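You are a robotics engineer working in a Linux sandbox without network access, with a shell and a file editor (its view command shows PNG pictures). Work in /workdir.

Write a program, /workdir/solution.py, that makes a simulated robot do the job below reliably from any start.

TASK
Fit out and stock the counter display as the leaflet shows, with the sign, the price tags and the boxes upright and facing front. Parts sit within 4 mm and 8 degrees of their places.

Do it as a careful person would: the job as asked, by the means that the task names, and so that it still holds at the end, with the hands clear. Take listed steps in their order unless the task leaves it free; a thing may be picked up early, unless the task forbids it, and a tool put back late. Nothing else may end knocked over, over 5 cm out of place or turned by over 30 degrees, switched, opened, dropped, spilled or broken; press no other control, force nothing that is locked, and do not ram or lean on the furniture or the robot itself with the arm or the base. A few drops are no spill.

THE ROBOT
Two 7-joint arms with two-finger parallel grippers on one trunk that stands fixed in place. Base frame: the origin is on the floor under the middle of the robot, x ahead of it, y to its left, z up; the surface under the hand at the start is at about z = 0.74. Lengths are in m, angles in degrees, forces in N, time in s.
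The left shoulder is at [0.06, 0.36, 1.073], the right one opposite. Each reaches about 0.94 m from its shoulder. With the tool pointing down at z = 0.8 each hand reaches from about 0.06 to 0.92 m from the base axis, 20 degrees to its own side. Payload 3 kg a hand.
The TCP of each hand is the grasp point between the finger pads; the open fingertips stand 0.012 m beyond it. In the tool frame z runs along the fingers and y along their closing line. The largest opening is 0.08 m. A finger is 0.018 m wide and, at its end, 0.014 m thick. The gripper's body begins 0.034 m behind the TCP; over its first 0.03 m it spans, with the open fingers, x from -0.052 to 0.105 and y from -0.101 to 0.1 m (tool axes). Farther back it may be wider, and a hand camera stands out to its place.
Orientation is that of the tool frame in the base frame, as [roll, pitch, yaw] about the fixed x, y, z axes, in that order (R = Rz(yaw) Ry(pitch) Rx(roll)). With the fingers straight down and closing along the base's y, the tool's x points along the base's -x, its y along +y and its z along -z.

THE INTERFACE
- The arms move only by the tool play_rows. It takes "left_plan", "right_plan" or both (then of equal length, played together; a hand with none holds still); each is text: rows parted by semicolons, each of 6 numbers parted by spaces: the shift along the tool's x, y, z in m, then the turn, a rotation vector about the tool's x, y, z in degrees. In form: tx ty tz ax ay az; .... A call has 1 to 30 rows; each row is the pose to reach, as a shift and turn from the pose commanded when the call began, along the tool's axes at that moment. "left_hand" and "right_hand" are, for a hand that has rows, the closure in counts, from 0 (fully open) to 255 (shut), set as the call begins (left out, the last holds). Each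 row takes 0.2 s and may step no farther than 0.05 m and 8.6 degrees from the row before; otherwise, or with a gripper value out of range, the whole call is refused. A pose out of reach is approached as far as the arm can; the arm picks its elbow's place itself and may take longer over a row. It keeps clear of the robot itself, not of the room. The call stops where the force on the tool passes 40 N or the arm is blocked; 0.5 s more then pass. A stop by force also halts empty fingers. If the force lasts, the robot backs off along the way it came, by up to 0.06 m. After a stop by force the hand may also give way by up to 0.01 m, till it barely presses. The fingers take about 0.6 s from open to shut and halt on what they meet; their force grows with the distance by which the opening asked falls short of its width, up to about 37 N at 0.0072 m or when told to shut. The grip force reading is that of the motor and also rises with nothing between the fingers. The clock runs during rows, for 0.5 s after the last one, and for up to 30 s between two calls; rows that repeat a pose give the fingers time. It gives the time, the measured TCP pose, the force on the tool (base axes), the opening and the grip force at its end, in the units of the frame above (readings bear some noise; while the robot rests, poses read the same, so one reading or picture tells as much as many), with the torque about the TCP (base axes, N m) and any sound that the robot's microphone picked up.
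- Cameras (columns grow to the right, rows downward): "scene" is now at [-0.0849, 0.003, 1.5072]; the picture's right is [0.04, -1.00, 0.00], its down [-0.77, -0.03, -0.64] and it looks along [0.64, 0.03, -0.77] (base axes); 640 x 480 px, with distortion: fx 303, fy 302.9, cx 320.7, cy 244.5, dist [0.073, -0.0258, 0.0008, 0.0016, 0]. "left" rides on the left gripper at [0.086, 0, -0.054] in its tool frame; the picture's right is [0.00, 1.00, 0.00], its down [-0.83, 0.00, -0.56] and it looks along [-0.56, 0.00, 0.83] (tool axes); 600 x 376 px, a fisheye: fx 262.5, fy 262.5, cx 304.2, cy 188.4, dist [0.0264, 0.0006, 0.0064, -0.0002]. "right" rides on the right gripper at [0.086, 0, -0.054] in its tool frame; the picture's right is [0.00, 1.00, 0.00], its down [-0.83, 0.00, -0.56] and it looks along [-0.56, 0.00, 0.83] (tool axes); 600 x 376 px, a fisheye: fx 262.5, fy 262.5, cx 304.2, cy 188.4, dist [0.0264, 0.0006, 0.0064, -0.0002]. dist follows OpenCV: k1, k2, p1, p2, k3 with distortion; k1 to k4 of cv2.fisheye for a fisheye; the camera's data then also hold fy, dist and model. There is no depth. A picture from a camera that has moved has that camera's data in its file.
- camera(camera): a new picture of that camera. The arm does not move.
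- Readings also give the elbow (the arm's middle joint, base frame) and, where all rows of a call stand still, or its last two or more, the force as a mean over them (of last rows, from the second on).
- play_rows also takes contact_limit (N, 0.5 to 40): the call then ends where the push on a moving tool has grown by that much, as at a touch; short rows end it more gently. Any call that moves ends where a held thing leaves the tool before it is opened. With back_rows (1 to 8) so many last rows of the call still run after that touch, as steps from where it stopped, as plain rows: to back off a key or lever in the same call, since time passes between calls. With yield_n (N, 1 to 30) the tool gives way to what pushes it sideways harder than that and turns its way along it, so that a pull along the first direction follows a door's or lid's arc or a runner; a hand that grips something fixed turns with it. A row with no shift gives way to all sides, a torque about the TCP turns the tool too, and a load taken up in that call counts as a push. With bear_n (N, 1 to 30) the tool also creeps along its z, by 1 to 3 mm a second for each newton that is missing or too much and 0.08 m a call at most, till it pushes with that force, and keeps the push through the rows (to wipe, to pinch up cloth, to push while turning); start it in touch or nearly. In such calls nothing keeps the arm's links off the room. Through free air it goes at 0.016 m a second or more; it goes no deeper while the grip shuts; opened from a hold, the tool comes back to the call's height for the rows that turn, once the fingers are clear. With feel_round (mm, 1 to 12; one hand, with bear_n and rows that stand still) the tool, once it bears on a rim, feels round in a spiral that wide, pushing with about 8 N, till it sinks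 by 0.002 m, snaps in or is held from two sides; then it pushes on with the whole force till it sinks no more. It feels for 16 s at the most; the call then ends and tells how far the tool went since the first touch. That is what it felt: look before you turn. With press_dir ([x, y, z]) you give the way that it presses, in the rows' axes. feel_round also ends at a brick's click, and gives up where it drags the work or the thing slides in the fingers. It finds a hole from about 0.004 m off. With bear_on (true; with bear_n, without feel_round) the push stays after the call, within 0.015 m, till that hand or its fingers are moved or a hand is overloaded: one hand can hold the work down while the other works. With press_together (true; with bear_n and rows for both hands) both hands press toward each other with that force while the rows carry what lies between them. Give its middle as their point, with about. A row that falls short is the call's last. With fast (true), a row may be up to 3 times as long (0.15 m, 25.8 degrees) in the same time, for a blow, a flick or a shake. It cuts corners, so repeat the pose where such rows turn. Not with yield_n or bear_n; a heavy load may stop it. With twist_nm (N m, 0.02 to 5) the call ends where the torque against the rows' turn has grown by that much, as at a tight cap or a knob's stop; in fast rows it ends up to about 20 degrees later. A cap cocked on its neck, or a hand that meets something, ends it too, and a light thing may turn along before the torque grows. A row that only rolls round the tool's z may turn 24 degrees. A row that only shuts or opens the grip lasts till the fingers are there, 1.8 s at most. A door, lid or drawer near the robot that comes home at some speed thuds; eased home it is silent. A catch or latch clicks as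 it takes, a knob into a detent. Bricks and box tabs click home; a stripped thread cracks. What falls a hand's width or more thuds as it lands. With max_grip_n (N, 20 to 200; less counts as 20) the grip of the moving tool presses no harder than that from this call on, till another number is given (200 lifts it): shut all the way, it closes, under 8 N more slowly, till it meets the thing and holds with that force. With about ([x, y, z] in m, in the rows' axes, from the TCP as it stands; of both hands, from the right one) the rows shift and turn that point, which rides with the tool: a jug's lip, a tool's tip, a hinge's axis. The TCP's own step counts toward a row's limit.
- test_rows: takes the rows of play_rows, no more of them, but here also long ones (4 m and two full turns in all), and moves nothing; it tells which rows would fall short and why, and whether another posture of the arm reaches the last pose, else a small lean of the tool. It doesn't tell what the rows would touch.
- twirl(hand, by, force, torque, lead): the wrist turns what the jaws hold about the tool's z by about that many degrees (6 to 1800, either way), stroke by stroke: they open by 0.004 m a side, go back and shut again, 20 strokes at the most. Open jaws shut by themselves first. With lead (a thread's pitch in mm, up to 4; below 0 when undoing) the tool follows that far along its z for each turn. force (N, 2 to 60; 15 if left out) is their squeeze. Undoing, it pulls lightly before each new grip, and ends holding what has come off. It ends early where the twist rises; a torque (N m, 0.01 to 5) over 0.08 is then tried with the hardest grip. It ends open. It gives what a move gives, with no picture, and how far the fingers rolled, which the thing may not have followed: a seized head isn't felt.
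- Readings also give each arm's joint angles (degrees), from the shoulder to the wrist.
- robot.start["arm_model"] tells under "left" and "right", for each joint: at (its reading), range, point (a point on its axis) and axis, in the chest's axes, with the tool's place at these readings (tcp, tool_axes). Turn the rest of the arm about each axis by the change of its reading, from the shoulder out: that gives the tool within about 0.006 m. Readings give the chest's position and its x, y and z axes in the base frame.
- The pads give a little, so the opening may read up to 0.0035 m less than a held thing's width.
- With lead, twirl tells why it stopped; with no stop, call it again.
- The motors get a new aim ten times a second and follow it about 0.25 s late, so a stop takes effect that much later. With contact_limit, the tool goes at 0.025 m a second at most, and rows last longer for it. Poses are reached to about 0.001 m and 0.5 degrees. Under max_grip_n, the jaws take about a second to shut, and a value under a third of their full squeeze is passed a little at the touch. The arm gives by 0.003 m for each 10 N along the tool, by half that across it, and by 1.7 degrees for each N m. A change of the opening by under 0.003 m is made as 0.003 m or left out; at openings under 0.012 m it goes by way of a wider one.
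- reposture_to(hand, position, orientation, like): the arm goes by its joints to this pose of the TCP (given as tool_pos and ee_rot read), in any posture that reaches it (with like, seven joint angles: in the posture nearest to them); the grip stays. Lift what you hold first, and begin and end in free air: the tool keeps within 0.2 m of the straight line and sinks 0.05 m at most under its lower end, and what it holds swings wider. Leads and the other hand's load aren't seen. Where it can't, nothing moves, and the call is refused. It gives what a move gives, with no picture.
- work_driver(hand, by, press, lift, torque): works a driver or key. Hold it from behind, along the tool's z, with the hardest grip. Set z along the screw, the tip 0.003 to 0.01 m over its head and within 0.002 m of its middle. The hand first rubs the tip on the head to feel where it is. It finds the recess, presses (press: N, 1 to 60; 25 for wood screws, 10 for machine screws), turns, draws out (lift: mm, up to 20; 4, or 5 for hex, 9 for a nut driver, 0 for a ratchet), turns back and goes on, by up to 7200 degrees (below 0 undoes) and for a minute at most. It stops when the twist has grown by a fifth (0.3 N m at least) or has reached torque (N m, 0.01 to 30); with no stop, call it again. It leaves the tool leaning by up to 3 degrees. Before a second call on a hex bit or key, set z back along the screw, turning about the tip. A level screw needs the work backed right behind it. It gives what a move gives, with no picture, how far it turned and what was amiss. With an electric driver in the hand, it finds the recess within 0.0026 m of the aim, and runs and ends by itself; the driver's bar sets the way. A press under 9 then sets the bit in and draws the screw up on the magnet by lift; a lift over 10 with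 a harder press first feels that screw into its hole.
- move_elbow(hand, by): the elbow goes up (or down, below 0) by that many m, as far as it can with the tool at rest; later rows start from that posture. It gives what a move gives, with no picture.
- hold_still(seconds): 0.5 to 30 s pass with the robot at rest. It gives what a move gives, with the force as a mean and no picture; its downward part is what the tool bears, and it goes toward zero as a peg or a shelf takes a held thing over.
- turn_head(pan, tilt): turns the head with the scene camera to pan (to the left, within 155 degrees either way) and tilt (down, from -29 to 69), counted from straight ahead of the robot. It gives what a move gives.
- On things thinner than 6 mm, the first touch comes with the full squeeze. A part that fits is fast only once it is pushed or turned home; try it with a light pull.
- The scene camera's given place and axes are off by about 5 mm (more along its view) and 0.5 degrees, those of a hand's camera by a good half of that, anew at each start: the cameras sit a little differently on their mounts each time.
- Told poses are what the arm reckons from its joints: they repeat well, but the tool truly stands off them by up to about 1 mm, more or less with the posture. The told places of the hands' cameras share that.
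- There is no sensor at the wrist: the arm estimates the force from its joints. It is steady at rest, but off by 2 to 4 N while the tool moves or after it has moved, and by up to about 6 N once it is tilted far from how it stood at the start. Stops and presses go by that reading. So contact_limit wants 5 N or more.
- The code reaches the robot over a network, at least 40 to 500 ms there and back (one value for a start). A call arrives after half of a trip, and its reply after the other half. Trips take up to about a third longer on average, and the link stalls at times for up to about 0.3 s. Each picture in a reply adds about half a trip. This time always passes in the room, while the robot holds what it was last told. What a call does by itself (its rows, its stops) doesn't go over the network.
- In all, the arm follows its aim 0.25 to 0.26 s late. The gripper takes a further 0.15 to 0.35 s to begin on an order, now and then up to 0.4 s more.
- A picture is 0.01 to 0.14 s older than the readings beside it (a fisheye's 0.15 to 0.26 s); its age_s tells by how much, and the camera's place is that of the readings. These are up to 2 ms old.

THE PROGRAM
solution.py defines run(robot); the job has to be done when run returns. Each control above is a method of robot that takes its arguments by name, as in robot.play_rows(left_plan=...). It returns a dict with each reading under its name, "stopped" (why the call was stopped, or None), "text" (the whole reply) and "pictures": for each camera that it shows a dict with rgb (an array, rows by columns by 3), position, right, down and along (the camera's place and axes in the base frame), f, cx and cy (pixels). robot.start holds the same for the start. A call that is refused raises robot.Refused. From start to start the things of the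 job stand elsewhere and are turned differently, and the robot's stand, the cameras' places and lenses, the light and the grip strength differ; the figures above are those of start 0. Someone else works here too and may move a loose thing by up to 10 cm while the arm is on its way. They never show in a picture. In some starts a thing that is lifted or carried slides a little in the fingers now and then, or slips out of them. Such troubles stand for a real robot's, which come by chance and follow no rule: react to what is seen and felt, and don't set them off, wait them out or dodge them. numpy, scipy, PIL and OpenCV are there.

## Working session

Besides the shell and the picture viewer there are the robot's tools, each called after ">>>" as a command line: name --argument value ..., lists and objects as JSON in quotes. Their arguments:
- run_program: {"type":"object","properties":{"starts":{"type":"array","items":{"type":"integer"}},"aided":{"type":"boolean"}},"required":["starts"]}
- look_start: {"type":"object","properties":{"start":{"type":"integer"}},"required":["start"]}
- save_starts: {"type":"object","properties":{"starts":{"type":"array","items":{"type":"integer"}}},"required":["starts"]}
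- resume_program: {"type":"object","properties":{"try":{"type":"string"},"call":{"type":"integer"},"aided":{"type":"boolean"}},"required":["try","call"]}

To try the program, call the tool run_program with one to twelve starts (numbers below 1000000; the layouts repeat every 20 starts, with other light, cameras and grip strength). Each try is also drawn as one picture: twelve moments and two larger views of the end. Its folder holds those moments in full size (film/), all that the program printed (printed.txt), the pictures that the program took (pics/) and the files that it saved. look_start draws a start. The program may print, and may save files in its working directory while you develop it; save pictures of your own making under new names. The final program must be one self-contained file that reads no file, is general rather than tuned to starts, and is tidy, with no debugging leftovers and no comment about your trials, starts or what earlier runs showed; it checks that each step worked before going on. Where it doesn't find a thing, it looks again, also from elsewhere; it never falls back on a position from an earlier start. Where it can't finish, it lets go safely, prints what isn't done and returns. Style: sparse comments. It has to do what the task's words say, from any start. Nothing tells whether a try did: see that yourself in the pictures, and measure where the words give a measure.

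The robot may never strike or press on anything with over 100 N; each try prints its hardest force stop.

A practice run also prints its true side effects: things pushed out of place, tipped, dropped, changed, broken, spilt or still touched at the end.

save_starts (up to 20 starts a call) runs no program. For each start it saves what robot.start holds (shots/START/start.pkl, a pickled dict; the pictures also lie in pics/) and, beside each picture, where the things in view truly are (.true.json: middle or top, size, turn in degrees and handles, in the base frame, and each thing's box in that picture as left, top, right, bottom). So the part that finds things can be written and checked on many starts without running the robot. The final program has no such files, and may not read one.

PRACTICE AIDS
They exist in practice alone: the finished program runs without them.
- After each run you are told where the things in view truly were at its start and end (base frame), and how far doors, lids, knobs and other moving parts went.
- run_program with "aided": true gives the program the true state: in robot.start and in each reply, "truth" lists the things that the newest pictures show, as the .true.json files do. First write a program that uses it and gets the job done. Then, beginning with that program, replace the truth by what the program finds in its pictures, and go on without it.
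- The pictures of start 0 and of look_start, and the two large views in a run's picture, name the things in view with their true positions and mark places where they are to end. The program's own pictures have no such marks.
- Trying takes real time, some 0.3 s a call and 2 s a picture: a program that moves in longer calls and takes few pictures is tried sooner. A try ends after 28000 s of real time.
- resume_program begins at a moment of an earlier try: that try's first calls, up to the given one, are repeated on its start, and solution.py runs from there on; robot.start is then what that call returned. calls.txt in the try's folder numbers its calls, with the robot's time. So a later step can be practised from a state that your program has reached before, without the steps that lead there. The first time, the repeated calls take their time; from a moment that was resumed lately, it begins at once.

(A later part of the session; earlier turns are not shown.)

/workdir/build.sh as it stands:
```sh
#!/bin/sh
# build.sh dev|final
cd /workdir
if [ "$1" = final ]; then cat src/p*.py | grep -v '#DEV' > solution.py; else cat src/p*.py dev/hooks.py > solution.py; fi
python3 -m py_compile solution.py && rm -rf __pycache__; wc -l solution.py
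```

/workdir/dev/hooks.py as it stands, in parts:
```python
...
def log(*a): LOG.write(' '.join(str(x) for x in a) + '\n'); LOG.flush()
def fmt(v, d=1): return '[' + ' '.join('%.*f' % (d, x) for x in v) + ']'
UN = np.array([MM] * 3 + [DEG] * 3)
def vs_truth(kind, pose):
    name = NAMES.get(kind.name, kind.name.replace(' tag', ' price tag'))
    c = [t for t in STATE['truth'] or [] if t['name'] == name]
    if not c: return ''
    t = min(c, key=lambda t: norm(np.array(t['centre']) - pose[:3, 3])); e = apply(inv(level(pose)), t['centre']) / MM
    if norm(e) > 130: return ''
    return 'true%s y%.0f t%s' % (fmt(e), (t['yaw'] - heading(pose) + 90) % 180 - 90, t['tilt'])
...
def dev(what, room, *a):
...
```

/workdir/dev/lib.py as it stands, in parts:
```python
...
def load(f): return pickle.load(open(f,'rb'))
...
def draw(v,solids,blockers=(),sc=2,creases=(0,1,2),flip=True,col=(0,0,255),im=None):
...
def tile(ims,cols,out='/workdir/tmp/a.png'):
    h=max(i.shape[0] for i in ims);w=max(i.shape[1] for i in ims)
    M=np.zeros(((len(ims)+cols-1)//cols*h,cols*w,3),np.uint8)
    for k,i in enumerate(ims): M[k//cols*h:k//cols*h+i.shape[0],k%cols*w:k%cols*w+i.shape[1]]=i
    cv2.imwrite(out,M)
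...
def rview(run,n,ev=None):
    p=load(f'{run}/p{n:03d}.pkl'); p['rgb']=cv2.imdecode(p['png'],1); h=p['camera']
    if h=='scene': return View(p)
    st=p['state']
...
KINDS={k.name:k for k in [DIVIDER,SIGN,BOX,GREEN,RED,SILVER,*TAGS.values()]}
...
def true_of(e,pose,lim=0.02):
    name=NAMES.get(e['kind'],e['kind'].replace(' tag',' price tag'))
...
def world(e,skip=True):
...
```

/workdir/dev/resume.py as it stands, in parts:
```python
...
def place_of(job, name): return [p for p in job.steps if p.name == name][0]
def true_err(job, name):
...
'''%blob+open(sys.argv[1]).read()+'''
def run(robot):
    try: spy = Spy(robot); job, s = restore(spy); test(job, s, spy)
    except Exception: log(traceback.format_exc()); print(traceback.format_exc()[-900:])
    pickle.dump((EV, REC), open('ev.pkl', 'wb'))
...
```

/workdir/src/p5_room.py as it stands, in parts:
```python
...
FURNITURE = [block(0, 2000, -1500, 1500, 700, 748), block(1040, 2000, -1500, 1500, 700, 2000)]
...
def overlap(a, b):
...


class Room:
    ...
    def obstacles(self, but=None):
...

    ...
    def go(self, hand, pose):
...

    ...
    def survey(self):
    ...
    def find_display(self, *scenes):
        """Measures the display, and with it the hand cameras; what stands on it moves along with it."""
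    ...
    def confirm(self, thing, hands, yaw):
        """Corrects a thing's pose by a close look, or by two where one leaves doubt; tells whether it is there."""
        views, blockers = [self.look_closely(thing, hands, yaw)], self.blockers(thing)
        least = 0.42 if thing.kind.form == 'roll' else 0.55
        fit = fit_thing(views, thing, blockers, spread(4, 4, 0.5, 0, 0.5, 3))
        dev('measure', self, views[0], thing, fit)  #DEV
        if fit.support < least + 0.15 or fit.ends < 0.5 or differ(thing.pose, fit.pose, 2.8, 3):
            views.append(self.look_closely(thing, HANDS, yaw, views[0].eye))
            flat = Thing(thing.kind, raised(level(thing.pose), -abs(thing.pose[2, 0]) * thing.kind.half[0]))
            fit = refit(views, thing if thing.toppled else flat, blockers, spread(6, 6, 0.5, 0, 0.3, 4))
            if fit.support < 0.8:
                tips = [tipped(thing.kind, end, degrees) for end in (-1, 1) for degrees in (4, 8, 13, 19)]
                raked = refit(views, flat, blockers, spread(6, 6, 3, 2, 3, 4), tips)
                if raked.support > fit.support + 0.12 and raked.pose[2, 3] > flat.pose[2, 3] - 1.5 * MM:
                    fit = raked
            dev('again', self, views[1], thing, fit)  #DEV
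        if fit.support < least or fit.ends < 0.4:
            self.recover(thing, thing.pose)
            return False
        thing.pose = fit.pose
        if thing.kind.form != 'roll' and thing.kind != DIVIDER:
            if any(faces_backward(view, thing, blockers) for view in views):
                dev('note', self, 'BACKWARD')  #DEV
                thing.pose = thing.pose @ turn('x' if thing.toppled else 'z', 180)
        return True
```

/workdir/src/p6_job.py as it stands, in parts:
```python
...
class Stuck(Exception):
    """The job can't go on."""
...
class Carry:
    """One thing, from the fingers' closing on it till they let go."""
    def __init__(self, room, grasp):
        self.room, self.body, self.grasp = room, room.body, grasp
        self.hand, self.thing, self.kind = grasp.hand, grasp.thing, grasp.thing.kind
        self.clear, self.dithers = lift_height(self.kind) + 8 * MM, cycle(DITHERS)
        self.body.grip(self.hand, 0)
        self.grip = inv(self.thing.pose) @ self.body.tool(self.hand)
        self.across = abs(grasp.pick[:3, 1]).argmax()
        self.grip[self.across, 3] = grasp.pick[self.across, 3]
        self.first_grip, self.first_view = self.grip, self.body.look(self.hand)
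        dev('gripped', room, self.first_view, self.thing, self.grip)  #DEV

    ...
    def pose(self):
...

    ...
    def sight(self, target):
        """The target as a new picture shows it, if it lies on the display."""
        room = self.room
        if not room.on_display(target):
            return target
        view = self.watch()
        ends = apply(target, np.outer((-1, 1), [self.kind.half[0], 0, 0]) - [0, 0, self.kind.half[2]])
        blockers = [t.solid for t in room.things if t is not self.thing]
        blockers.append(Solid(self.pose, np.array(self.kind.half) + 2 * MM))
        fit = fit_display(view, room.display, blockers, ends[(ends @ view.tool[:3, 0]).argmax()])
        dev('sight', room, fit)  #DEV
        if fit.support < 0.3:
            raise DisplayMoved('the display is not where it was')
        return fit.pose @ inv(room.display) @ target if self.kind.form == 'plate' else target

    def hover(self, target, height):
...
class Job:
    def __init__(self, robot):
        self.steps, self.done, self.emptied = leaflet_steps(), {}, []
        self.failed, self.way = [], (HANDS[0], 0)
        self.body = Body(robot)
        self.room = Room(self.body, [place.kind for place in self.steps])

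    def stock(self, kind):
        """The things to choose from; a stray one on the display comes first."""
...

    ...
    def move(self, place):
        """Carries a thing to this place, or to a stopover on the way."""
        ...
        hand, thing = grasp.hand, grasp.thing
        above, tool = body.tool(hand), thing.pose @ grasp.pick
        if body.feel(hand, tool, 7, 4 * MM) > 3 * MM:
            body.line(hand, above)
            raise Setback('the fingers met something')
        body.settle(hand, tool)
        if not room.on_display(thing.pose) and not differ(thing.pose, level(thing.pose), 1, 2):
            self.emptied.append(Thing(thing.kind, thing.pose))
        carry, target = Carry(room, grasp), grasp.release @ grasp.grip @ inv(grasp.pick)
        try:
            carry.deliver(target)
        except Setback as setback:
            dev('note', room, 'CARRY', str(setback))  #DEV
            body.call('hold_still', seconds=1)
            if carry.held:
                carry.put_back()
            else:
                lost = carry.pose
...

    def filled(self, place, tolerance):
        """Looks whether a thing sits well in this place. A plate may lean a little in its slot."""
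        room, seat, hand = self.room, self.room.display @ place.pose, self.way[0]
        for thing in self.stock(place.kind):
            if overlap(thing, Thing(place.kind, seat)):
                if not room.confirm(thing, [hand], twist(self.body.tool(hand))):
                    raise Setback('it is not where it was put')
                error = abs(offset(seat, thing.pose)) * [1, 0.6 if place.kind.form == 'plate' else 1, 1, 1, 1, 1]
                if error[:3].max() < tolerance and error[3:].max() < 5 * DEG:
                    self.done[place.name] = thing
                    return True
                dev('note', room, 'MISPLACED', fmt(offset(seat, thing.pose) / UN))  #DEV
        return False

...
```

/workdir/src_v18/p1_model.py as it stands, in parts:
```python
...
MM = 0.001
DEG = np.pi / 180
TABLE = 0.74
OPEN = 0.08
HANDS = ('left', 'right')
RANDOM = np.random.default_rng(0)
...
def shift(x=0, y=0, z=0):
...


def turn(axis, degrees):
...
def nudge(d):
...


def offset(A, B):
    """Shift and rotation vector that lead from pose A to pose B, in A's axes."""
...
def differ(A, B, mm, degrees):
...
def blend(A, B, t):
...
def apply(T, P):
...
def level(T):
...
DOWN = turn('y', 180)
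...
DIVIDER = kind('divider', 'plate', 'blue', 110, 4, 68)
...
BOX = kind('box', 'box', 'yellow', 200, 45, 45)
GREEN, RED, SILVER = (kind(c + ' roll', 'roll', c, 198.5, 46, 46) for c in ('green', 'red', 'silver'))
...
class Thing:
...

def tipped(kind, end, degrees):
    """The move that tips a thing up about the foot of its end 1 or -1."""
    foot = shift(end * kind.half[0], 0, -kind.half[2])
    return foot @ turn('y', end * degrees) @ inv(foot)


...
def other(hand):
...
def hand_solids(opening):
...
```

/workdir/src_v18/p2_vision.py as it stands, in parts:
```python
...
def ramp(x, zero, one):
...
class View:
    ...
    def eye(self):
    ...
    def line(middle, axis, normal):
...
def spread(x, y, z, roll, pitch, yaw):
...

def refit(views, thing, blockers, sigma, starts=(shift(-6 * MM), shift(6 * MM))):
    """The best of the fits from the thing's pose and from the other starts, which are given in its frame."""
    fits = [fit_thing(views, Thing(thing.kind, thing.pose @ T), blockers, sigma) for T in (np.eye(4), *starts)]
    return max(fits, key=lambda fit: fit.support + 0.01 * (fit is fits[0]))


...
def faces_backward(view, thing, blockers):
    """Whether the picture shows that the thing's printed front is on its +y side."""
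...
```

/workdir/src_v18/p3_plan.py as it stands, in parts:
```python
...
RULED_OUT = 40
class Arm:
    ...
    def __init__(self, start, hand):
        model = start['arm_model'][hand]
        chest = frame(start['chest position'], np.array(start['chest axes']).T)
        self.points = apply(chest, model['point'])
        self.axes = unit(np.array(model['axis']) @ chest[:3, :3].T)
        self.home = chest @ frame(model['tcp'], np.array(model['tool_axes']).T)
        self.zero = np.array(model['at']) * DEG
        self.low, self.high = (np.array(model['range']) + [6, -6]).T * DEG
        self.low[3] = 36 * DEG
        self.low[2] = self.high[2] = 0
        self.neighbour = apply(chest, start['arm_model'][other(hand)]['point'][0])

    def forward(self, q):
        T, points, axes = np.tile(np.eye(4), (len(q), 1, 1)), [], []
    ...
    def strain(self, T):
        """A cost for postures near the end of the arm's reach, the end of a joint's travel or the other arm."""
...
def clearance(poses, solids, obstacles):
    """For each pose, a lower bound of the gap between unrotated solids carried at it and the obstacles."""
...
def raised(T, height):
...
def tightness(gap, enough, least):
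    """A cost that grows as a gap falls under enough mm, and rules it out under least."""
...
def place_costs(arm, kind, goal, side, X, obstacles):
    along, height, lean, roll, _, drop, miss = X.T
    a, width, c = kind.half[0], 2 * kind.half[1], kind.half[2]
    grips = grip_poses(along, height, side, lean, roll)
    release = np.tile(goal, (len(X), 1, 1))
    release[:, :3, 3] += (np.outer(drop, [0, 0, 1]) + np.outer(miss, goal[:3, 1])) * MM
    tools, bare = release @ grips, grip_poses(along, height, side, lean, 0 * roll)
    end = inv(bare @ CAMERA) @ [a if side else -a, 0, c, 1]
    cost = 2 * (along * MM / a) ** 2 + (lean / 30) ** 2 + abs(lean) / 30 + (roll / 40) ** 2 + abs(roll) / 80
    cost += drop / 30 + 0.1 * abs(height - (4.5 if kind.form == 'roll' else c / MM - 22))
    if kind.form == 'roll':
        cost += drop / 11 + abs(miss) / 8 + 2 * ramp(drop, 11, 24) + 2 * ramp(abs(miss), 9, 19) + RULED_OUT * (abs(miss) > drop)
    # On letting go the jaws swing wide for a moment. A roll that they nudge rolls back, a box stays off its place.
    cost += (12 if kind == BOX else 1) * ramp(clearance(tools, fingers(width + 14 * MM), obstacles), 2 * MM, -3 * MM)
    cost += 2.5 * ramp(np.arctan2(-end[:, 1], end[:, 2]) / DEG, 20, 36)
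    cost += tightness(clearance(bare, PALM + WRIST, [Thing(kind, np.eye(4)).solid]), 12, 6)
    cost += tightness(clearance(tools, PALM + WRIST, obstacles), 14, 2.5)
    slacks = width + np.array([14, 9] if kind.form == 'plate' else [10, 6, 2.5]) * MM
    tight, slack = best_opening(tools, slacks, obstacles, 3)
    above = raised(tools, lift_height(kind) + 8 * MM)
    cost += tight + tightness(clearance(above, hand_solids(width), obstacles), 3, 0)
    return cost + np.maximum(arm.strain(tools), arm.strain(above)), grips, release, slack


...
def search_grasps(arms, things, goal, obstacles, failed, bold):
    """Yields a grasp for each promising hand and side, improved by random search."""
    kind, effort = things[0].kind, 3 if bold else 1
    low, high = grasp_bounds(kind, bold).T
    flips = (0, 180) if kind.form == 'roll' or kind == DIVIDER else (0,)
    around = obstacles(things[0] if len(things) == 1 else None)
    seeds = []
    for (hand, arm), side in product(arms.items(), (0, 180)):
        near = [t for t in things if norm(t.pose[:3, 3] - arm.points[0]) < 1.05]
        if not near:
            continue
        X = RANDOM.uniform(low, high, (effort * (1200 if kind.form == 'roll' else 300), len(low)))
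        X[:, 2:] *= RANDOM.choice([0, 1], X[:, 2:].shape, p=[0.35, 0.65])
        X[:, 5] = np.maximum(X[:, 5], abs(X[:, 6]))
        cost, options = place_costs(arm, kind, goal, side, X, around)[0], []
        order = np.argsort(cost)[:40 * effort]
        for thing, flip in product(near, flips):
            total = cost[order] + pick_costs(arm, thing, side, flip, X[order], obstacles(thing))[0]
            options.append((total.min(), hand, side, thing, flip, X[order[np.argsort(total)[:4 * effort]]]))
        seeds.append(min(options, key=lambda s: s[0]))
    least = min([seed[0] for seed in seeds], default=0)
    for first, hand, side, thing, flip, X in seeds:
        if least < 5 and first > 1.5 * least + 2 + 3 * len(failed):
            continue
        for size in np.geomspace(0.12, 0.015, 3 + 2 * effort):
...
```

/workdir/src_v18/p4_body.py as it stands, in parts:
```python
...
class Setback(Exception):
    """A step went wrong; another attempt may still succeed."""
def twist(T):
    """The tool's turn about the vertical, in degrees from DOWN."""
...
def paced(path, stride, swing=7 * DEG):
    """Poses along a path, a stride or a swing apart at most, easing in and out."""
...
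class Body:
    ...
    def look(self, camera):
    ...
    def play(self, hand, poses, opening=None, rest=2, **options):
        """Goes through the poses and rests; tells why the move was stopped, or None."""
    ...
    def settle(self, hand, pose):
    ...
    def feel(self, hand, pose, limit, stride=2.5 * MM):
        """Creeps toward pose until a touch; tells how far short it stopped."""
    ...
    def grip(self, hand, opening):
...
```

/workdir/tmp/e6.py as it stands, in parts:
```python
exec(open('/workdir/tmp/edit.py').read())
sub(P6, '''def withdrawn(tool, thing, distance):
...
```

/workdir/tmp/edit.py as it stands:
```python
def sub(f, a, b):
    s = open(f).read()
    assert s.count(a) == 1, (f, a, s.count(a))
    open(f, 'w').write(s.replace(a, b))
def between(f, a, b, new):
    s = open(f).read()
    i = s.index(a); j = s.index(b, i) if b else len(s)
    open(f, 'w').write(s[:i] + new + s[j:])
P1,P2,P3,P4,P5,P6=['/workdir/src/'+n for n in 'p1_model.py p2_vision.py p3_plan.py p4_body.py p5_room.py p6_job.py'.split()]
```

```bash
cd /workdir && cp -r src src_v18b && cat > tmp/e60.py <<'EOF'
exec(open('/workdir/tmp/edit.py').read())
sub(P1, '''def tipped(kind''', '''def flips(kind):
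    """The turns about the vertical that leave a thing as good as it was."""
    return (0, 180) if kind.form == 'roll' or kind == DIVIDER else (0,)


def tipped(kind''')
sub(P3, '''    flips = (0, 180) if kind.form == 'roll' or kind == DIVIDER else (0,)
''', '')
sub(P3, "product(near, flips)", "product(near, flips(kind))")
sub(P5, "        if thing.kind.form != 'roll' and thing.kind != DIVIDER:\n            if any(faces_backward(view, thing, blockers) for view in views):\n                dev('note', self, 'BACKWARD')  #DEV\n                thing.pose = thing.pose @ turn('x' if thing.toppled else 'z', 180)\n",
 "        if 180 not in flips(thing.kind) and any(faces_backward(view, thing, blockers) for view in views):\n            dev('note', self, 'BACKWARD')  #DEV\n            thing.pose = thing.pose @ turn('x' if thing.toppled else 'z', 180)\n")
sub(P3, '''        self.neighbour = apply(chest, start['arm_model'][other(hand)]['point'][0])
''', '''        self.neighbour = apply(chest, start['arm_model'][other(hand)]['point'][0])
        self.squeeze = 30
''')
sub(P3, '''    # On letting go the jaws''', '''    if kind == SILVER:  # heavy enough to pivot in a weak grip far from its middle
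        cost += 6 * ramp(abs(along) / arm.squeeze, 2.8, 3.1)
    # On letting go the jaws''')
open(P3, 'a').write('''

def choose_press(arms, thing, obstacles):
    """A hand and its pose with the fingertips, SPAN apart, on top of a box or roll, or None."""
    choices = np.array(list(product(range(-45, 46, 9), range(-24, 25, 8), (90, -90))))
    top = raised(level(thing.pose), thing.kind.half[2])
    tools = np.array([top @ shift(along * MM) @ turn('x', roll) @ shift(z=12 * MM) @ turn('z', side) @ DOWN
                      for along, roll, side in choices])
    cost = abs(choices[:, :2]) @ [0.03, 0.1] + tightness(clearance(tools, hand_solids(SPAN), obstacles), 14, 4)
    costs = {hand: cost + arm.strain(tools) for hand, arm in arms.items()}
    hand = min(costs, key=lambda hand: costs[hand].min())
    return (hand, tools[costs[hand].argmin()]) if costs[hand].min() < RULED_OUT else None
''')
sub(P1, "OPEN = 0.08\n", "OPEN, SPAN = 0.08, 0.06\n")
sub(P6, '''        self.body.grip(self.hand, 0)
        self.grip =''', '''        self.display = room.display
        self.body.grip(self.hand, 0)
        self.body.arms[self.hand].squeeze = max(self.body.reading[self.hand + '_grasp_force'], 15)
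        self.grip =''')
sub(P6, '''        return fit.pose @ inv(room.display) @ target if self.kind.form == 'plate' else target
''', '''        room.display = room.display @ nudge(offset(room.display, fit.pose) * [0.1, 0.1, 0, 0, 0, 0.1])
        return blend(target, fit.pose @ inv(self.display) @ target, 1 if self.kind.form == 'plate' else 0.6)
''')
sub(P6, '''        self.failed, self.way = [], (HANDS[0], 0)
''', '''        self.failed, self.way, self.outlooks = [], None, {}
''')
sub(P6, '''        carry, target = Carry(room, grasp), grasp.release @ grasp.grip @ inv(grasp.pick)
''', '''        self.outlooks[place.name] = [hand], twist(goal @ grasp.grip)
        carry, target = Carry(room, grasp), grasp.release @ grasp.grip @ inv(grasp.pick)
''')
between(P6, "    def filled(self", "def run(robot)", '''    def straighten(self, thing, seat):
        """Presses on a box or roll with the fingertips and drags it to its seat; tells whether a hand could."""
        room, body = self.room, self.body
        press = choose_press(body.arms, thing, room.obstacles(thing))
        if not press:
            return False
        hand, tool = press
        dev('note', room, 'STRAIGHTEN', hand, fmt(offset(thing.pose @ DOWN, tool) / UN, 0))  #DEV
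        body.grip(hand, SPAN)
        room.go(hand, raised(tool, 25 * MM))
        body.settle(hand, raised(tool, 25 * MM))
        if body.feel(hand, raised(tool, -4 * MM), 6) < 14 * MM:
            foot = shift(z=-thing.kind.half[2])
            drag = level(seat @ foot) @ inv(level(thing.pose @ foot))
            drag[2, 3] = 0
            goal = drag @ body.tool(hand)
            body.play(hand, [body.tool(hand)], bear_n=8)
            for _ in range(2):
                goal[2, 3] = body.tool(hand)[2, 3]
                body.play(hand, paced([body.tool(hand), goal], 2 * MM, 1.5 * DEG), bear_n=8)
            thing.pose = blend(thing.pose, seat, 0.8)
        body.line(hand, raised(body.tool(hand), 30 * MM))
        return True

    def inspect(self, place):
        """Takes a close look at this place; tells what thing is in it and by about how many mm it is off."""
        seat, kind = self.room.display @ place.pose, place.kind
        for thing in self.stock(kind):
            if overlap(thing, Thing(kind, seat)):
                if not self.room.confirm(thing, *self.outlooks.get(place.name, (HANDS, 0))):
                    raise Setback('it is not where it was put')
                thing.pose = max((thing.pose @ turn('z', flip) for flip in flips(kind)), key=lambda T: T[:3, 0] @ seat[:3, 0])
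                error = offset(seat, thing.pose)
                dev('note', self.room, 'off', fmt(error / UN), vs_truth(kind, seat))  #DEV
                error[1] *= 0.6 if kind.form == 'plate' else 1  # a plate may lean a little in its slot
                return thing, max(norm(error[:3]) / MM, 0.6 * norm(error[3:]) / DEG)
        return None, np.inf

    def fulfil(self, place):
        """Sees to it that the place is well filled, asking a little less of each new attempt."""
        self.done.pop(place.name, None)
        self.failed, drags = [], 3 * (place.kind.form != 'plate')
        for attempt in range(9):
            try:
                thing, error = self.inspect(place)
                if error > (3.2 - 0.3 * drags if attempt < 4 else 4):
                    if error < 18 and drags and self.straighten(thing, self.room.display @ place.pose):
                        drags -= 1
                    elif error > 3.2:
                        self.move(place)
                    else:
                        drags = 0
                    continue
                self.done[place.name] = thing
                return
            except Setback as setback:
                print(f'{place.name}: {setback}')
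                dev('note', self.room, 'SETBACK', str(setback))  #DEV
                self.failed.append(self.way)
                if isinstance(setback, DisplayMoved):
                    self.room.find_display()
        raise Stuck(f'gave up on the {place.name}')

    def work(self):
        """Follows the leaflet. What may have been nudged is checked again before it is covered, or at the end."""
        self.room.survey()
        places = {place.name: place for place in self.steps}
        for place in self.steps:
            self.fulfil(place)
            if place.name == 'box, front':
                self.fulfil(places['box, back'])
        for place in self.steps[:-1]:
            if 'top' in place.name:
                self.fulfil(place)


''')
EOF
python3 tmp/e60.py && cat > tmp/x2.py <<'EOF'
def test(job, s, spy):
    names = {'silver roll, back': ['silver roll, back', 'top box, front', 'top box, back', 'green roll, top'], 'box, front': ['box, front', 'box, back']}[s['place']]
    for n in names:
        log(n + ':'); job.fulfil(place_of(job, n))
    print(open('log.txt').read())
EOF
python3 dev/resume.py tmp/x2.py 029_start105:593 029_start100:342
```

```text
1815 solution.py
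```

>>> resume_program --try "029_start105" --call 593 --aided true

```text
start 105: the program ran to its end; ended at 1680 s after 184 calls; force stops 0; side effects: none; picture: runs/033_start105/film.png
truly, at the start (base frame, m): counter display middle [0.578, 0.053, 0.797], turned -91.0 degrees; white price tag middle [0.316, -0.004, 0.779], turned -88.0 degrees; red price tag middle [0.309, 0.216, 0.779], turned -88.0 degrees; yellow price tag middle [0.319, -0.114, 0.779], turned -88.0 degrees; green price tag middle [0.312, 0.106, 0.779], turned -88.0 degrees; shelf divider middle [0.367, 0.227, 0.784], turned -88.0 degrees; shelf divider middle [0.378, -0.122, 0.784], turned -88.0 degrees; header sign middle [0.372, 0.053, 0.825], turned -88.0 degrees; mini cling film roll middle [0.414, 0.41, 0.767], turned 0.0 degrees; mini cling film roll middle [0.417, 0.498, 0.767], turned -4.0 degrees; mini cling film roll middle [0.42, 0.585, 0.767], turned -1.0 degrees; mini cling film box middle [0.639, 0.382, 0.766], turned -1.0 degrees; mini cling film box middle [0.641, 0.457, 0.766], turned -3.0 degrees; mini cling film box middle [0.644, 0.532, 0.766], turned -1.0 degrees; mini cling film box middle [0.646, 0.607, 0.766], turned -3.0 degrees; snack bag roll middle [0.452, -0.284, 0.767], turned -178.0 degrees
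truly, at the end (base frame, m): counter display middle [0.578, 0.054, 0.797], turned -91.0 degrees; white price tag middle [0.434, 0.17, 0.777], turned -91.0 degrees; red price tag middle [0.429, -0.056, 0.777], turned -91.0 degrees; yellow price tag middle [0.582, 0.167, 0.838], turned -91.0 degrees; green price tag middle [0.577, -0.058, 0.838], turned -91.0 degrees; shelf divider middle [0.504, 0.055, 0.798], turned -1.0 degrees; shelf divider middle [0.653, 0.051, 0.859], turned -1.0 degrees; header sign middle [0.725, 0.049, 0.9], turned -92.0 degrees; mini cling film roll middle [0.538, 0.17, 0.787], turned 89.0 degrees; mini cling film roll middle [0.417, 0.497, 0.767], turned -4.0 degrees; mini cling film roll middle [0.42, 0.585, 0.767], turned -1.0 degrees; mini cling film box middle [0.632, 0.163, 0.892], turned -86.0 degrees; mini cling film box middle [0.624, 0.165, 0.847], turned -91.0 degrees; mini cling film box middle [0.685, 0.164, 0.892], turned -91.0 degrees; mini cling film box middle [0.687, 0.161, 0.847], turned -92.0 degrees; snack bag roll middle [0.532, -0.059, 0.787], turned -91.0 degrees
top box, front: it is not where it was put
Traceback (most recent call last):
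  File "solution.py", line 1842, in run
    try: spy = Spy(robot); job, s = restore(spy); test(job, s, spy)
                                                  ~~~~^^^^^^^^^^^^^
  File "solution.py", line 1838, in test
    log(n + ':'); job.fulfil(place_of(job, n))
                  ~~~~~~~~~~^^^^^^^^^^^^^^^^^^
  File "solution.py", line 1696, in fulfil
    self.move(place)
    ~~~~~~~~~^^^^^^^
  File "solution.py", line 1618, in move
    grasp, goal = self.approach(place)
                  ~~~~~~~~~~~~~^^^^^^^
  File "solution.py", line 1598, in approach
    grasp, goal = self.plan(place)
                  ~~~~~~~~~^^^^^^^
  File "solution.py", line 1578, in plan
    raise Stuck(f'the {kind.name} was not found')
<run_path>.Stuck: the box was not found
```

```bash
cd /workdir && grep -v " scan " runs/033_start105/log.txt | cut -c1-190 | head -40; cat > tmp/t69.py <<'EOF'
exec(open('/workdir/dev/lib.py').read())
run='runs/033_start105'; E,R=load(run+'/ev.pkl'); ims=[]
for e in E:
    if e['what'] in('post','again') and e['kind']=='box':
        v=rview(run,e['pic'],e); ims.append(draw(v,[Thing(BOX,e['fit'][0]).solid],world(e),sc=1))
tile(ims,2)
EOF
python3 tmp/t69.py
```

```text
silver roll, back:
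  post p1 #2 sup0.81 [-0.2 0.5 0.0 0.0 0.0 0.1] e0.68 true[-0.1 -0.6 -0.4] y0 t92
  note p1 #2 off [-3.7 0.4 0.7 0.0 0.1 0.0] true[-3.8 -0.2 0.4] y0 t92
  note p1 #2 STRAIGHTEN right [0 -3 -35 -13 -13 -89]
   #5 reposture_to left [-45.9, -34.8, 0.7, 140.1, 0.4, 74.8, -45.5]
   #19 reposture_to left [19.3, 3.5, 2.7, 133.0, -0.2, 43.7, 22.0]
  post p2 #20 sup0.93 [-2.6 1.2 0.0 -0.0 0.0 0.1] e0.73 true[0.5 -0.4 0.2] y0 t90
  again p3 #22 sup0.90 [-2.2 1.2 0.1 -0.0 -0.0 0.0] e0.67 true[0.1 -0.4 0.2] y0 t90
  note p3 #22 off [-2.9 1.3 0.2 -0.0 -0.0 0.0] true[-2.9 0.8 0.4] y0 t90
  note p3 #22 STRAIGHTEN right [-0 -3 -35 -13 -13 -89]
   #25 reposture_to left [-46.0, -34.9, 0.8, 140.6, 0.4, 74.4, -45.7]
   #39 reposture_to left [22.1, 3.3, -0.1, 133.3, 0.5, 43.2, 21.8]
  post p4 #40 sup0.88 [-2.5 1.2 0.0 -0.0 0.0 0.1] e0.71 true[0.2 -0.6 0.3] y0 t90
  note p4 #40 off [-3.1 1.4 0.1 -0.0 0.0 0.1] true[-2.9 0.8 0.4] y0 t90
  note p4 #40 STRAIGHTEN right [0 -3 -35 -13 -13 -89]
   #43 reposture_to left [-45.9, -35.0, 0.8, 140.3, 0.4, 74.5, -45.6]
   #57 reposture_to left [22.1, 3.1, 0.1, 133.4, 0.1, 43.2, 22.0]
  post p5 #58 sup0.90 [-2.0 1.3 0.1 0.0 -0.0 0.0] e0.79 true[-0.3 -0.8 0.3] y0 t90
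  note p5 #58 off [-2.6 1.6 0.1 0.0 0.0 0.1] true[-2.9 0.8 0.4] y0 t90
top box, front:
  post p6 #60 sup0.45 [0.8 2.4 0.2 -0.0 -0.2 0.1] e0.76 true[1.0 6.2 0.1] y5 t0
  again p7 #62 sup0.58 [-0.7 -0.8 15.6 -2.9 -11.1 -2.6] e0.33 true[2.2 9.5 -15.2] y7 t0
  note p8 #64 SETBACK it is not where it was put
top box, front: l c3.8 s-27 cam-1 ln0 rl0 rel[0 21] t=1398
  pre p9 #66 sup0.11 [-2.1 0.1 -0.0 -0.0 0.0 -0.6] e0.13 
  again p10 #68 sup0.09 [-2.8 1.4 -0.0 0.0 0.0 -1.1] e0.16 
   #83 reposture_to left [-46.2, -34.9, 0.9, 140.5, 0.5, 74.4, -45.3]
   #87 reposture_to left [11.6, 22.1, 0.5, 100.7, 0.0, 57.2, -13.0]
   #99 reposture_to left [44.2, -6.9, 5.2, 139.0, 1.0, 47.8, 48.7]
   #104 reposture_to left [-45.9, -35.1, 0.6, 140.5, 0.5, 74.6, -45.5]
   #117 reposture_to left [30.8, 28.7, 0.8, 89.9, -0.4, 61.1, 31.6]
   #138 reposture_to left [-46.0, -35.0, 0.8, 140.5, 0.6, 74.4, -45.5]
   #142 reposture_to left [11.5, 22.5, 0.5, 100.4, -0.5, 57.2, -12.5]
   #154 reposture_to left [42.6, -6.7, 6.7, 139.0, 1.3, 47.6, 48.4]
   #159 reposture_to left [-45.9, -34.9, 0.8, 140.5, 0.3, 74.2, -45.9]
   #171 reposture_to left [30.8, 28.9, 0.8, 89.6, -0.2, 61.6, 31.3]
   #182 reposture_to left [-45.9, -34.9, 0.7, 140.5, 0.4, 74.4, -45.4]
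Traceback (most recent call last):
  File "solution.py", line 1842, in run
    try: spy = Spy(robot); job, s = restore(spy); test(job, s, spy)
```

View /workdir/tmp/a.png

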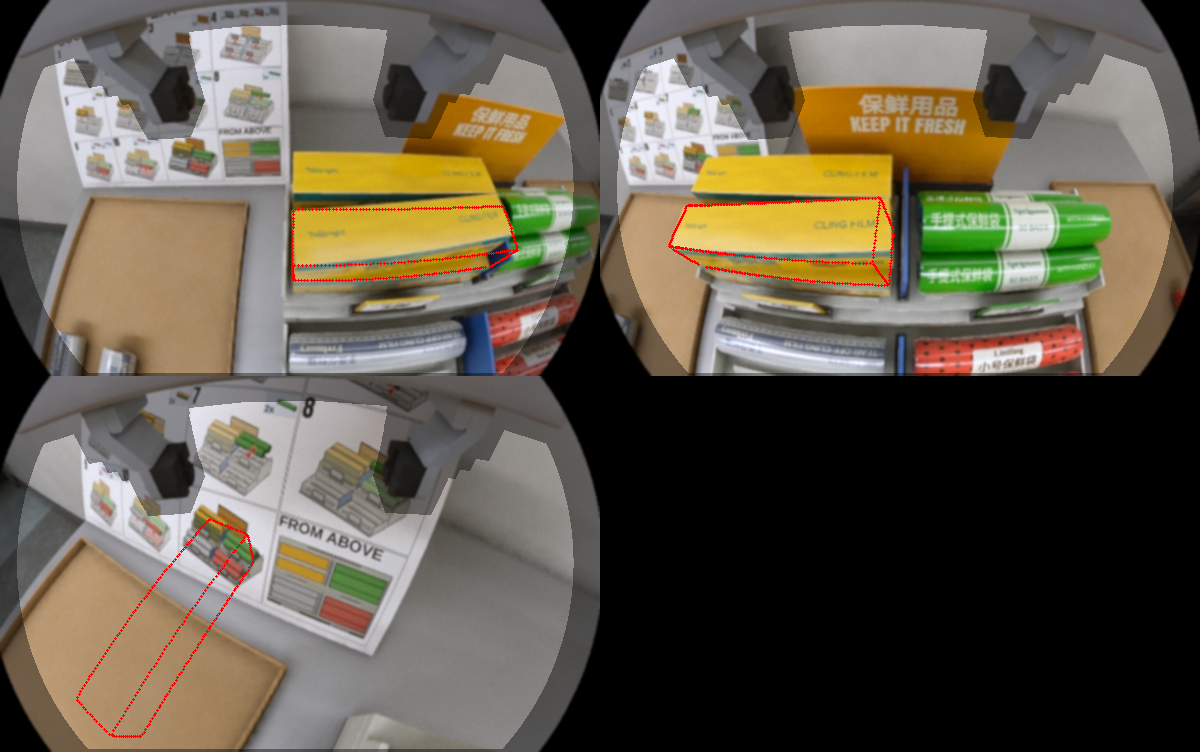

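```bash
cd /workdir && cat > tmp/t70.py <<'EOF'
exec(open('/workdir/dev/lib.py').read())
run=sys.argv[1]; E,R=load(run+'/ev.pkl'); D=E[-1]['display']
for i,r in enumerate(R):
    if 'bear_n' in r[2] or (i+1<len(R) and 'bear_n' in R[i+1][2]) or (i and 'bear_n' in R[i-1][2]):
        h='left' if 'left_plan' in r[2] else 'right'; st=r[3]
        print(r[0],h,r[2].get('bear_n'),(apply(inv(D),st[h+'_tool_pos'])/MM).round(1),(D[:3,:3].T@st[h+'_ft_force']).round(1),r[2][h+'_plan'].split(';')[-1],st['stopped'] and st['stopped'][:50])
EOF
python3 tmp/t70.py runs/033_start105
```

```text
11 right None [-117.2  -45.5   82.4] [-0.2 -0.8  1.3]  0.00793 0.00012 0.02799 -0.04722 0.40000 -0.16252 stopped in row 13 (right hand): the force on the t
12 right 8 [-117.8  -44.7   82.5] [ 1.5 -1.9  6.7]  -0.00000 0.00000 0.00000 -0.00000 -0.00000 0.00000 None
13 right 8 [-114.6  -45.5   82.4] [-0.2 -1.7  9.1]  0.00115 -0.00434 -0.00033 0.00826 0.10000 0.02891 None
14 right 8 [-112.7  -46.4   82.1] [-1.3 -1.3  7.7]  0.00046 -0.00112 -0.00013 0.00826 0.10000 0.02891 None
15 right None [-111.5  -45.2  108.3] [ 1.5  1.  -0.5]  -0.00827 0.00000 -0.02884 0.00000 -0.00000 0.00000 None
31 right None [-116.7  -44.1   82.9] [ 0.8  0.3 -0.1]  0.00714 0.00023 0.02825 -0.14132 -0.39964 0.20806 stopped in row 12 (right hand): the force on the t
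32 right 8 [-116.7  -42.8   83. ] [ 1.1 -2.4  7.8]  0.00000 0.00000 0.00000 0.00000 -0.00000 0.00000 None
33 right 8 [-115.   -45.2   82.6] [-2.3 -1.3  8.7]  0.00246 -0.00294 -0.00071 0.11257 0.00011 0.04355 None
34 right 8 [-113.7  -45.2   82.4] [-2.4 -2.1  8.6]  0.00018 -0.00120 -0.00005 0.14571 0.09953 -0.53287 None
35 right None [-111.8  -45.   106.1] [ 0.  -0.8  0.7]  -0.00842 -0.00005 -0.02879 -0.00000 0.00000 -0.00000 None
49 right None [-116.1  -44.1   82.8] [-0.6  0.5 -0.1]  0.00740 -0.00008 0.02810 -0.16651 0.10121 0.46375 stopped in row 13 (right hand): the force on the t
50 right 8 [-117.1  -43.    83. ] [-1.1 -2.2  9.1]  -0.00000 0.00000 0.00000 0.00000 0.00000 -0.00000 None
51 right 8 [-113.5  -45.2   82.3] [-1.3 -2.   8.1]  0.00241 -0.00411 -0.00068 0.02130 0.10013 0.07485 None
52 right 8 [-112.6  -45.5   82.2] [-1.4  0.3  7. ]  0.00027 -0.00046 -0.00008 0.02130 0.10013 0.07485 None
53 right None [-111.2  -45.3  108.3] [ 0.7 -1.4 -0.5]  -0.00822 -0.00005 -0.02885 -0.00000 -0.00000 -0.00000 None
```

```bash
cd /workdir && cat > tmp/x3.py <<'EOF'
def test(job, s, spy):
    room, body = job.room, job.body
    def drag(name, d, force, pose=None):
        place = place_of(job, name); seat = room.display @ place.pose
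        thing = min((t for t in room.things if t.kind == place.kind), key=lambda t: norm((t.pose - seat)[:3, 3]))
        if pose is not None: thing.pose = seat @ pose
        hand, tool = choose_press(body.arms, thing, room.obstacles(thing))
        body.grip(hand, SPAN); room.go(hand, raised(tool, 25 * MM)); body.look(hand); a = true_err(job, name)
        body.feel(hand, raised(tool, -4 * MM), 6); body.play(hand, [body.tool(hand)], bear_n=force)
        T = body.tool(hand); goal = seat @ d @ inv(seat) @ T
        for _ in range(2):
            goal[2, 3] = body.tool(hand)[2, 3]; body.play(hand, paced([body.tool(hand), goal], 2 * MM, 1.5 * DEG), bear_n=force)
        F = room.display[:3, :3].T @ body.reading[hand + '_ft_force']; moved = seat[:3, :3].T @ (body.tool(hand) - T)[:3, 3] / MM
        body.line(hand, raised(body.tool(hand), 30 * MM)); body.look(hand)
        print(name, force, hand, 'tool', fmt(moved), 'F', fmt(F), a, '->', true_err(job, name), 'under', true_err(job, 'box, front'))
    drag('top box, front', inv(shift(2 * MM, 9 * MM) @ turn('z', 5)), 8, shift(2 * MM, 9 * MM) @ turn('z', 5))
    drag('top box, front', shift(-4 * MM), 8, np.eye(4))
    drag('top box, front', shift(4 * MM), 15, np.eye(4))
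    drag('silver roll, back', shift(5 * MM), 20)
    drag('silver roll, back', shift(5 * MM), 4)
EOF
python3 dev/resume.py tmp/x3.py 029_start105:593
```

```text
1815 solution.py
```

>>> resume_program --try "029_start105" --call 593 --aided true

```text
start 105: the program ran to its end; ended at 1333 s after 48 calls; force stops 0; side effects: none; picture: runs/034_start105/film.png
truly, at the start (base frame, m): counter display middle [0.578, 0.053, 0.797], turned -91.0 degrees; white price tag middle [0.316, -0.004, 0.779], turned -88.0 degrees; red price tag middle [0.309, 0.216, 0.779], turned -88.0 degrees; yellow price tag middle [0.319, -0.114, 0.779], turned -88.0 degrees; green price tag middle [0.312, 0.106, 0.779], turned -88.0 degrees; shelf divider middle [0.367, 0.227, 0.784], turned -88.0 degrees; shelf divider middle [0.378, -0.122, 0.784], turned -88.0 degrees; header sign middle [0.372, 0.053, 0.825], turned -88.0 degrees; mini cling film roll middle [0.414, 0.41, 0.767], turned 0.0 degrees; mini cling film roll middle [0.417, 0.498, 0.767], turned -4.0 degrees; mini cling film roll middle [0.42, 0.585, 0.767], turned -1.0 degrees; mini cling film box middle [0.639, 0.382, 0.766], turned -1.0 degrees; mini cling film box middle [0.641, 0.457, 0.766], turned -3.0 degrees; mini cling film box middle [0.644, 0.532, 0.766], turned -1.0 degrees; mini cling film box middle [0.646, 0.607, 0.766], turned -3.0 degrees; snack bag roll middle [0.452, -0.284, 0.767], turned -178.0 degrees
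truly, at the end (base frame, m): counter display middle [0.578, 0.054, 0.797], turned -91.0 degrees; white price tag middle [0.434, 0.17, 0.777], turned -91.0 degrees; red price tag middle [0.429, -0.056, 0.777], turned -91.0 degrees; yellow price tag middle [0.582, 0.167, 0.838], turned -91.0 degrees; green price tag middle [0.577, -0.058, 0.838], turned -91.0 degrees; shelf divider middle [0.504, 0.055, 0.798], turned -1.0 degrees; shelf divider middle [0.653, 0.051, 0.859], turned -1.0 degrees; header sign middle [0.725, 0.049, 0.9], turned -92.0 degrees; mini cling film roll middle [0.538, 0.17, 0.787], turned 89.0 degrees; mini cling film roll middle [0.417, 0.497, 0.767], turned -4.0 degrees; mini cling film roll middle [0.42, 0.585, 0.767], turned -1.0 degrees; mini cling film box middle [0.627, 0.163, 0.892], turned -89.0 degrees; mini cling film box middle [0.624, 0.163, 0.847], turned -92.0 degrees; mini cling film box middle [0.685, 0.164, 0.892], turned -91.0 degrees; snack bag roll middle [0.532, -0.059, 0.787], turned -91.0 degrees; snack bag roll middle [0.471, -0.057, 0.787], turned 88.0 degrees
top box, front 8 left tool [-1.3 -8.8 0.1] F [2.5 3.9 7.9] true[2.1 8.8 0.3] y5 t0 -> true[1.2 2.8 0.3] y2 t0 under true[0.3 -1.2 0.3] y-1 t0
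top box, front 8 left tool [-4.1 0.0 -0.2] F [3.5 -2.2 8.2] true[1.2 2.8 0.3] y2 t0 -> true[-2.8 3.7 0.3] y2 t0 under true[-2.7 -0.3 0.3] y-1 t0
top box, front 15 left tool [4.7 0.7 -0.0] F [-6.8 0.8 14.2] true[-2.8 3.7 0.3] y2 t0 -> true[2.2 3.8 0.3] y2 t0 under true[2.2 0.8 0.3] y-1 t0
silver roll, back 20 right tool [4.9 -0.3 -0.0] F [-6.0 -5.9 19.9] true[-3.8 -0.2 0.4] y0 t92 -> true[-2.9 0.8 0.4] y0 t90 under true[2.2 0.8 0.3] y-1 t0
silver roll, back 4 right tool [4.9 0.1 0.1] F [-0.0 0.2 4.1] true[-2.9 0.8 0.4] y0 t90 -> true[-2.9 0.8 0.4] y0 t90 under true[2.2 0.8 0.3] y-1 t0
```

```bash
cd /workdir && cat > tmp/t71.py <<'EOF'
exec(open('/workdir/dev/lib.py').read())
for run in sorted(sum([glob.glob('runs/'+a) for a in sys.argv[1:]],[])):
    E,R=load(run+'/ev.pkl')
    for p,e in zip(E,E[1:]):
        if e['what']!='again' or e['fit'][1]>0.8 or KINDS[e['kind']].form=='plate': continue
        views=[rview(run,x['pic'],x) for x in(p,e)]; k=KINDS[e['kind']]; thing=Thing(k,e['pose']); bl=world(e)+FURNITURE
        flat = Thing(thing.kind, raised(level(thing.pose), -abs(thing.pose[2, 0]) * thing.kind.half[0]))
        t0=time.time(); f0=refit(views,flat,bl,spread(6,6,.5,0,.3,4))
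        f1=refit(views,flat,bl,spread(6,6,.5,0,.3,4),[shift(-6*MM),shift(6*MM)]+[shift(y=y*MM)@turn('z',a) for y,a in product((-8,8),(-4,0,4))])
        t=true_of(e,e['pose'],0.03); U=[MM,MM,MM,DEG,DEG,DEG]
        print(run[5:],e['pic'],k.name,'%.2f'%f0.support,(offset(e['pose'],f0.pose)/U)[[0,1,5]].round(1),'%.2f e%.2f'%(f1.support,f1.ends),(offset(e['pose'],f1.pose)/U)[[0,1,5]].round(1),'true',t and (apply(inv(e['pose']),t['centre'])/MM)[:2].round(1),'%.1fs'%(time.time()-t0),flush=True)
EOF
timeout 500 python3 tmp/t71.py '033_*' '029_*' '024_*'
```

```text
024_start84 135 silver roll 0.53 [-0.2  0.6 -0.2] 0.53 e0.73 [-0.2  0.6 -0.2] true [-1.7  0.2] 0.7s
024_start85 126 silver roll 0.73 [-1.2 -0.2  0.5] 0.73 e0.90 [-1.2 -0.2  0.5] true [-0.9  0.7] 0.7s
024_start86 100 green roll 0.65 [1.4 0.7 0.4] 0.65 e0.90 [1.4 0.7 0.4] true None 0.7s
024_start86 137 silver roll 0.82 [-2.1  1.1 -0.2] 0.82 e0.81 [-2.1  1.1 -0.2] true [-2.8 -0.8] 0.6s
024_start92 107 red roll 0.62 [-2.1 -1.8 -0.2] 0.62 e0.57 [-2.1 -1.8 -0.2] true None 0.6s
029_start101 123 silver roll 0.77 [0.5 0.9 0.1] 0.77 e0.99 [0.5 0.9 0.1] true [0.8 0.4] 0.6s
029_start101 131 silver roll 0.19 [ 2.   2.9 -1.7] 0.19 e0.05 [ 2.   2.9 -1.7] true None 0.7s
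029_start104 137 silver roll 0.68 [ 0.1  1.2 -0.3] 0.68 e0.63 [ 0.1  1.2 -0.3] true [-0.   1.1] 0.6s
029_start106 95 green roll 0.70 [-1.8  1.9  0.2] 0.70 e0.76 [-1.8  1.9  0.2] true None 0.6s
029_start106 103 red roll 0.79 [-1.8 -3.   0.1] 0.79 e0.95 [-1.8 -3.   0.1] true [-2.  -3.1] 0.6s
029_start107 106 green roll 0.72 [ 1.3  1.8 -0.2] 0.76 e0.75 [ 1.4  2.2 -0.6] true None 0.6s
029_start107 123 green roll 0.66 [-0.5  1.2  0.1] 0.66 e0.63 [-0.5  1.2  0.1] true None 0.7s
029_start107 154 red roll 0.57 [-0.2  1.2 -0.9] 0.57 e0.83 [-0.2  1.2 -0.9] true None 0.7s
029_start108 92 green roll 0.72 [-0.2  0.7 -0. ] 0.72 e0.69 [-0.2  0.7 -0. ] true None 0.7s
029_start110 84 box 0.80 [-0.3  2.3 -0.2] 0.80 e0.83 [-0.3  2.3 -0.2] true [1.4 2.7] 0.8s
029_start110 109 red roll 0.68 [0.7 1.6 0.1] 0.68 e0.97 [0.7 1.6 0.1] true [3.  1.9] 0.7s
029_start111 79 box 0.76 [-0.8  2.3  0.8] 0.76 e0.87 [-0.8  2.3  0.8] true [-1.3  3. ] 0.7s
033_start105 7 box 0.39 [ 0.8  2.3 -0. ] 0.78 e0.81 [1.2 9.7 4.6] true [1.8 8.6] 0.6s
033_start105 10 box 0.09 [-2.8  1.4 -1.1] 0.11 e0.19 [-2.4  9.7  4. ] true None 0.6s
```

```bash
cd /workdir && cat > tmp/e61.py <<'EOF'
exec(open('/workdir/tmp/edit.py').read())
sub(P2, "def refit(views, thing, blockers, sigma, starts=(shift(-6 * MM), shift(6 * MM))):", "def refit(views, thing, blockers, sigma, starts):")
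sub(P5, '''            fit = refit(views, thing if thing.toppled else flat, blockers, spread(6, 6, 0.5, 0, 0.3, 4))
''', '''            skews = [shift(x * MM) for x in (-6, 6)] + [shift(y=y * MM) @ turn('z', a) for y in (-8, 8) for a in (-4, 0, 4)]
            fit = refit(views, thing if thing.toppled else flat, blockers, spread(6, 6, 0.5, 0, 0.3, 4), skews)
''')
between(P3, "def choose_press(", None, '''def choose_press(arms, box, obstacles):
    """A hand and its pose with the fingertips, SPAN apart, on top of the box; None if neither gets there."""
    choices = np.array(list(product(range(-45, 46, 9), range(-24, 25, 8), (90, -90))))
    top = raised(level(box.pose), box.kind.half[2])
    tools = np.array([top @ shift(along * MM) @ turn('x', roll) @ shift(z=12 * MM) @ turn('z', side) @ DOWN
                      for along, roll, side in choices])
    cost = abs(choices[:, :2]) @ [0.03, 0.1] + tightness(clearance(tools, hand_solids(SPAN), obstacles), 14, 4)
    costs = {hand: cost + arm.strain(tools) for hand, arm in arms.items()}
    hand = min(costs, key=lambda hand: costs[hand].min())
    return (hand, tools[costs[hand].argmin()]) if costs[hand].min() < RULED_OUT else None
''')
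between(P6, "    def straighten(self", "    def inspect(self", '''    def straighten(self, box, place):
        """Presses on a box with the fingertips and drags it to its place; tells whether that could be tried."""
        room, body, foot = self.room, self.body, shift(z=-BOX.half[2])
        here, there = level(box.pose @ foot), level(room.display @ place.pose @ foot)
        drag = offset(here, there) * [1, 1, 0, 1, 1, 1]
        if 'top' in place.name:  # lengthwise it would take the box under it along
            drag[0] = 0
            if not differ(np.eye(4), nudge(drag), 1.6, 2):
                return False
        press = choose_press(body.arms, box, room.obstacles(box))
        if not press:
            return False
        (hand, tool), move = press, here @ nudge(drag) @ inv(here)
        dev('note', room, 'STRAIGHTEN', hand, fmt(drag / UN))  #DEV
        body.grip(hand, SPAN)
        room.go(hand, raised(tool, 25 * MM))
        body.settle(hand, raised(tool, 25 * MM))
        if body.feel(hand, raised(tool, -4 * MM), 6) < 14 * MM:
            goal = move @ body.tool(hand)
            body.play(hand, [body.tool(hand)], bear_n=8)
            for _ in range(2):
                goal[2, 3] = body.tool(hand)[2, 3]
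                body.play(hand, paced([body.tool(hand), goal], 2 * MM, 1.5 * DEG), bear_n=8)
            box.pose = here @ nudge(0.8 * drag) @ inv(foot)
            box.pose[2, 3] = there[2, 3] + BOX.half[2]
        body.line(hand, raised(body.tool(hand), 30 * MM))
        return True

''')
between(P6, "    def fulfil(self", "    def work(self", '''    def fulfil(self, place):
        """Sees to it that the place is well filled, asking a little less of later attempts."""
        self.done.pop(place.name, None)
        self.failed, drags = [], [3.0, 2.7, 2.4] * (place.kind == BOX)
        for attempt in range(9):
            try:
                thing, error = self.inspect(place)
                if drags and drags[-1] < error < 18 and self.straighten(thing, place):
                    drags.pop()
                elif error > (3.2 if attempt < 4 else 4):
                    self.move(place)
                else:
                    self.done[place.name] = thing
                    return
            except Setback as setback:
                print(f'{place.name}: {setback}')
                dev('note', self.room, 'SETBACK', str(setback))  #DEV
                self.failed.append(self.way)
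                if isinstance(setback, DisplayMoved):
                    self.room.find_display()
        raise Stuck(f'gave up on the {place.name}')

''')
EOF
python3 tmp/e61.py && sed -i "s/\['silver roll, back', 'top box, front'/['top box, front'/" tmp/x2.py && python3 dev/resume.py tmp/x2.py 029_start105:593 029_start100:342
```

```text
1817 solution.py
```

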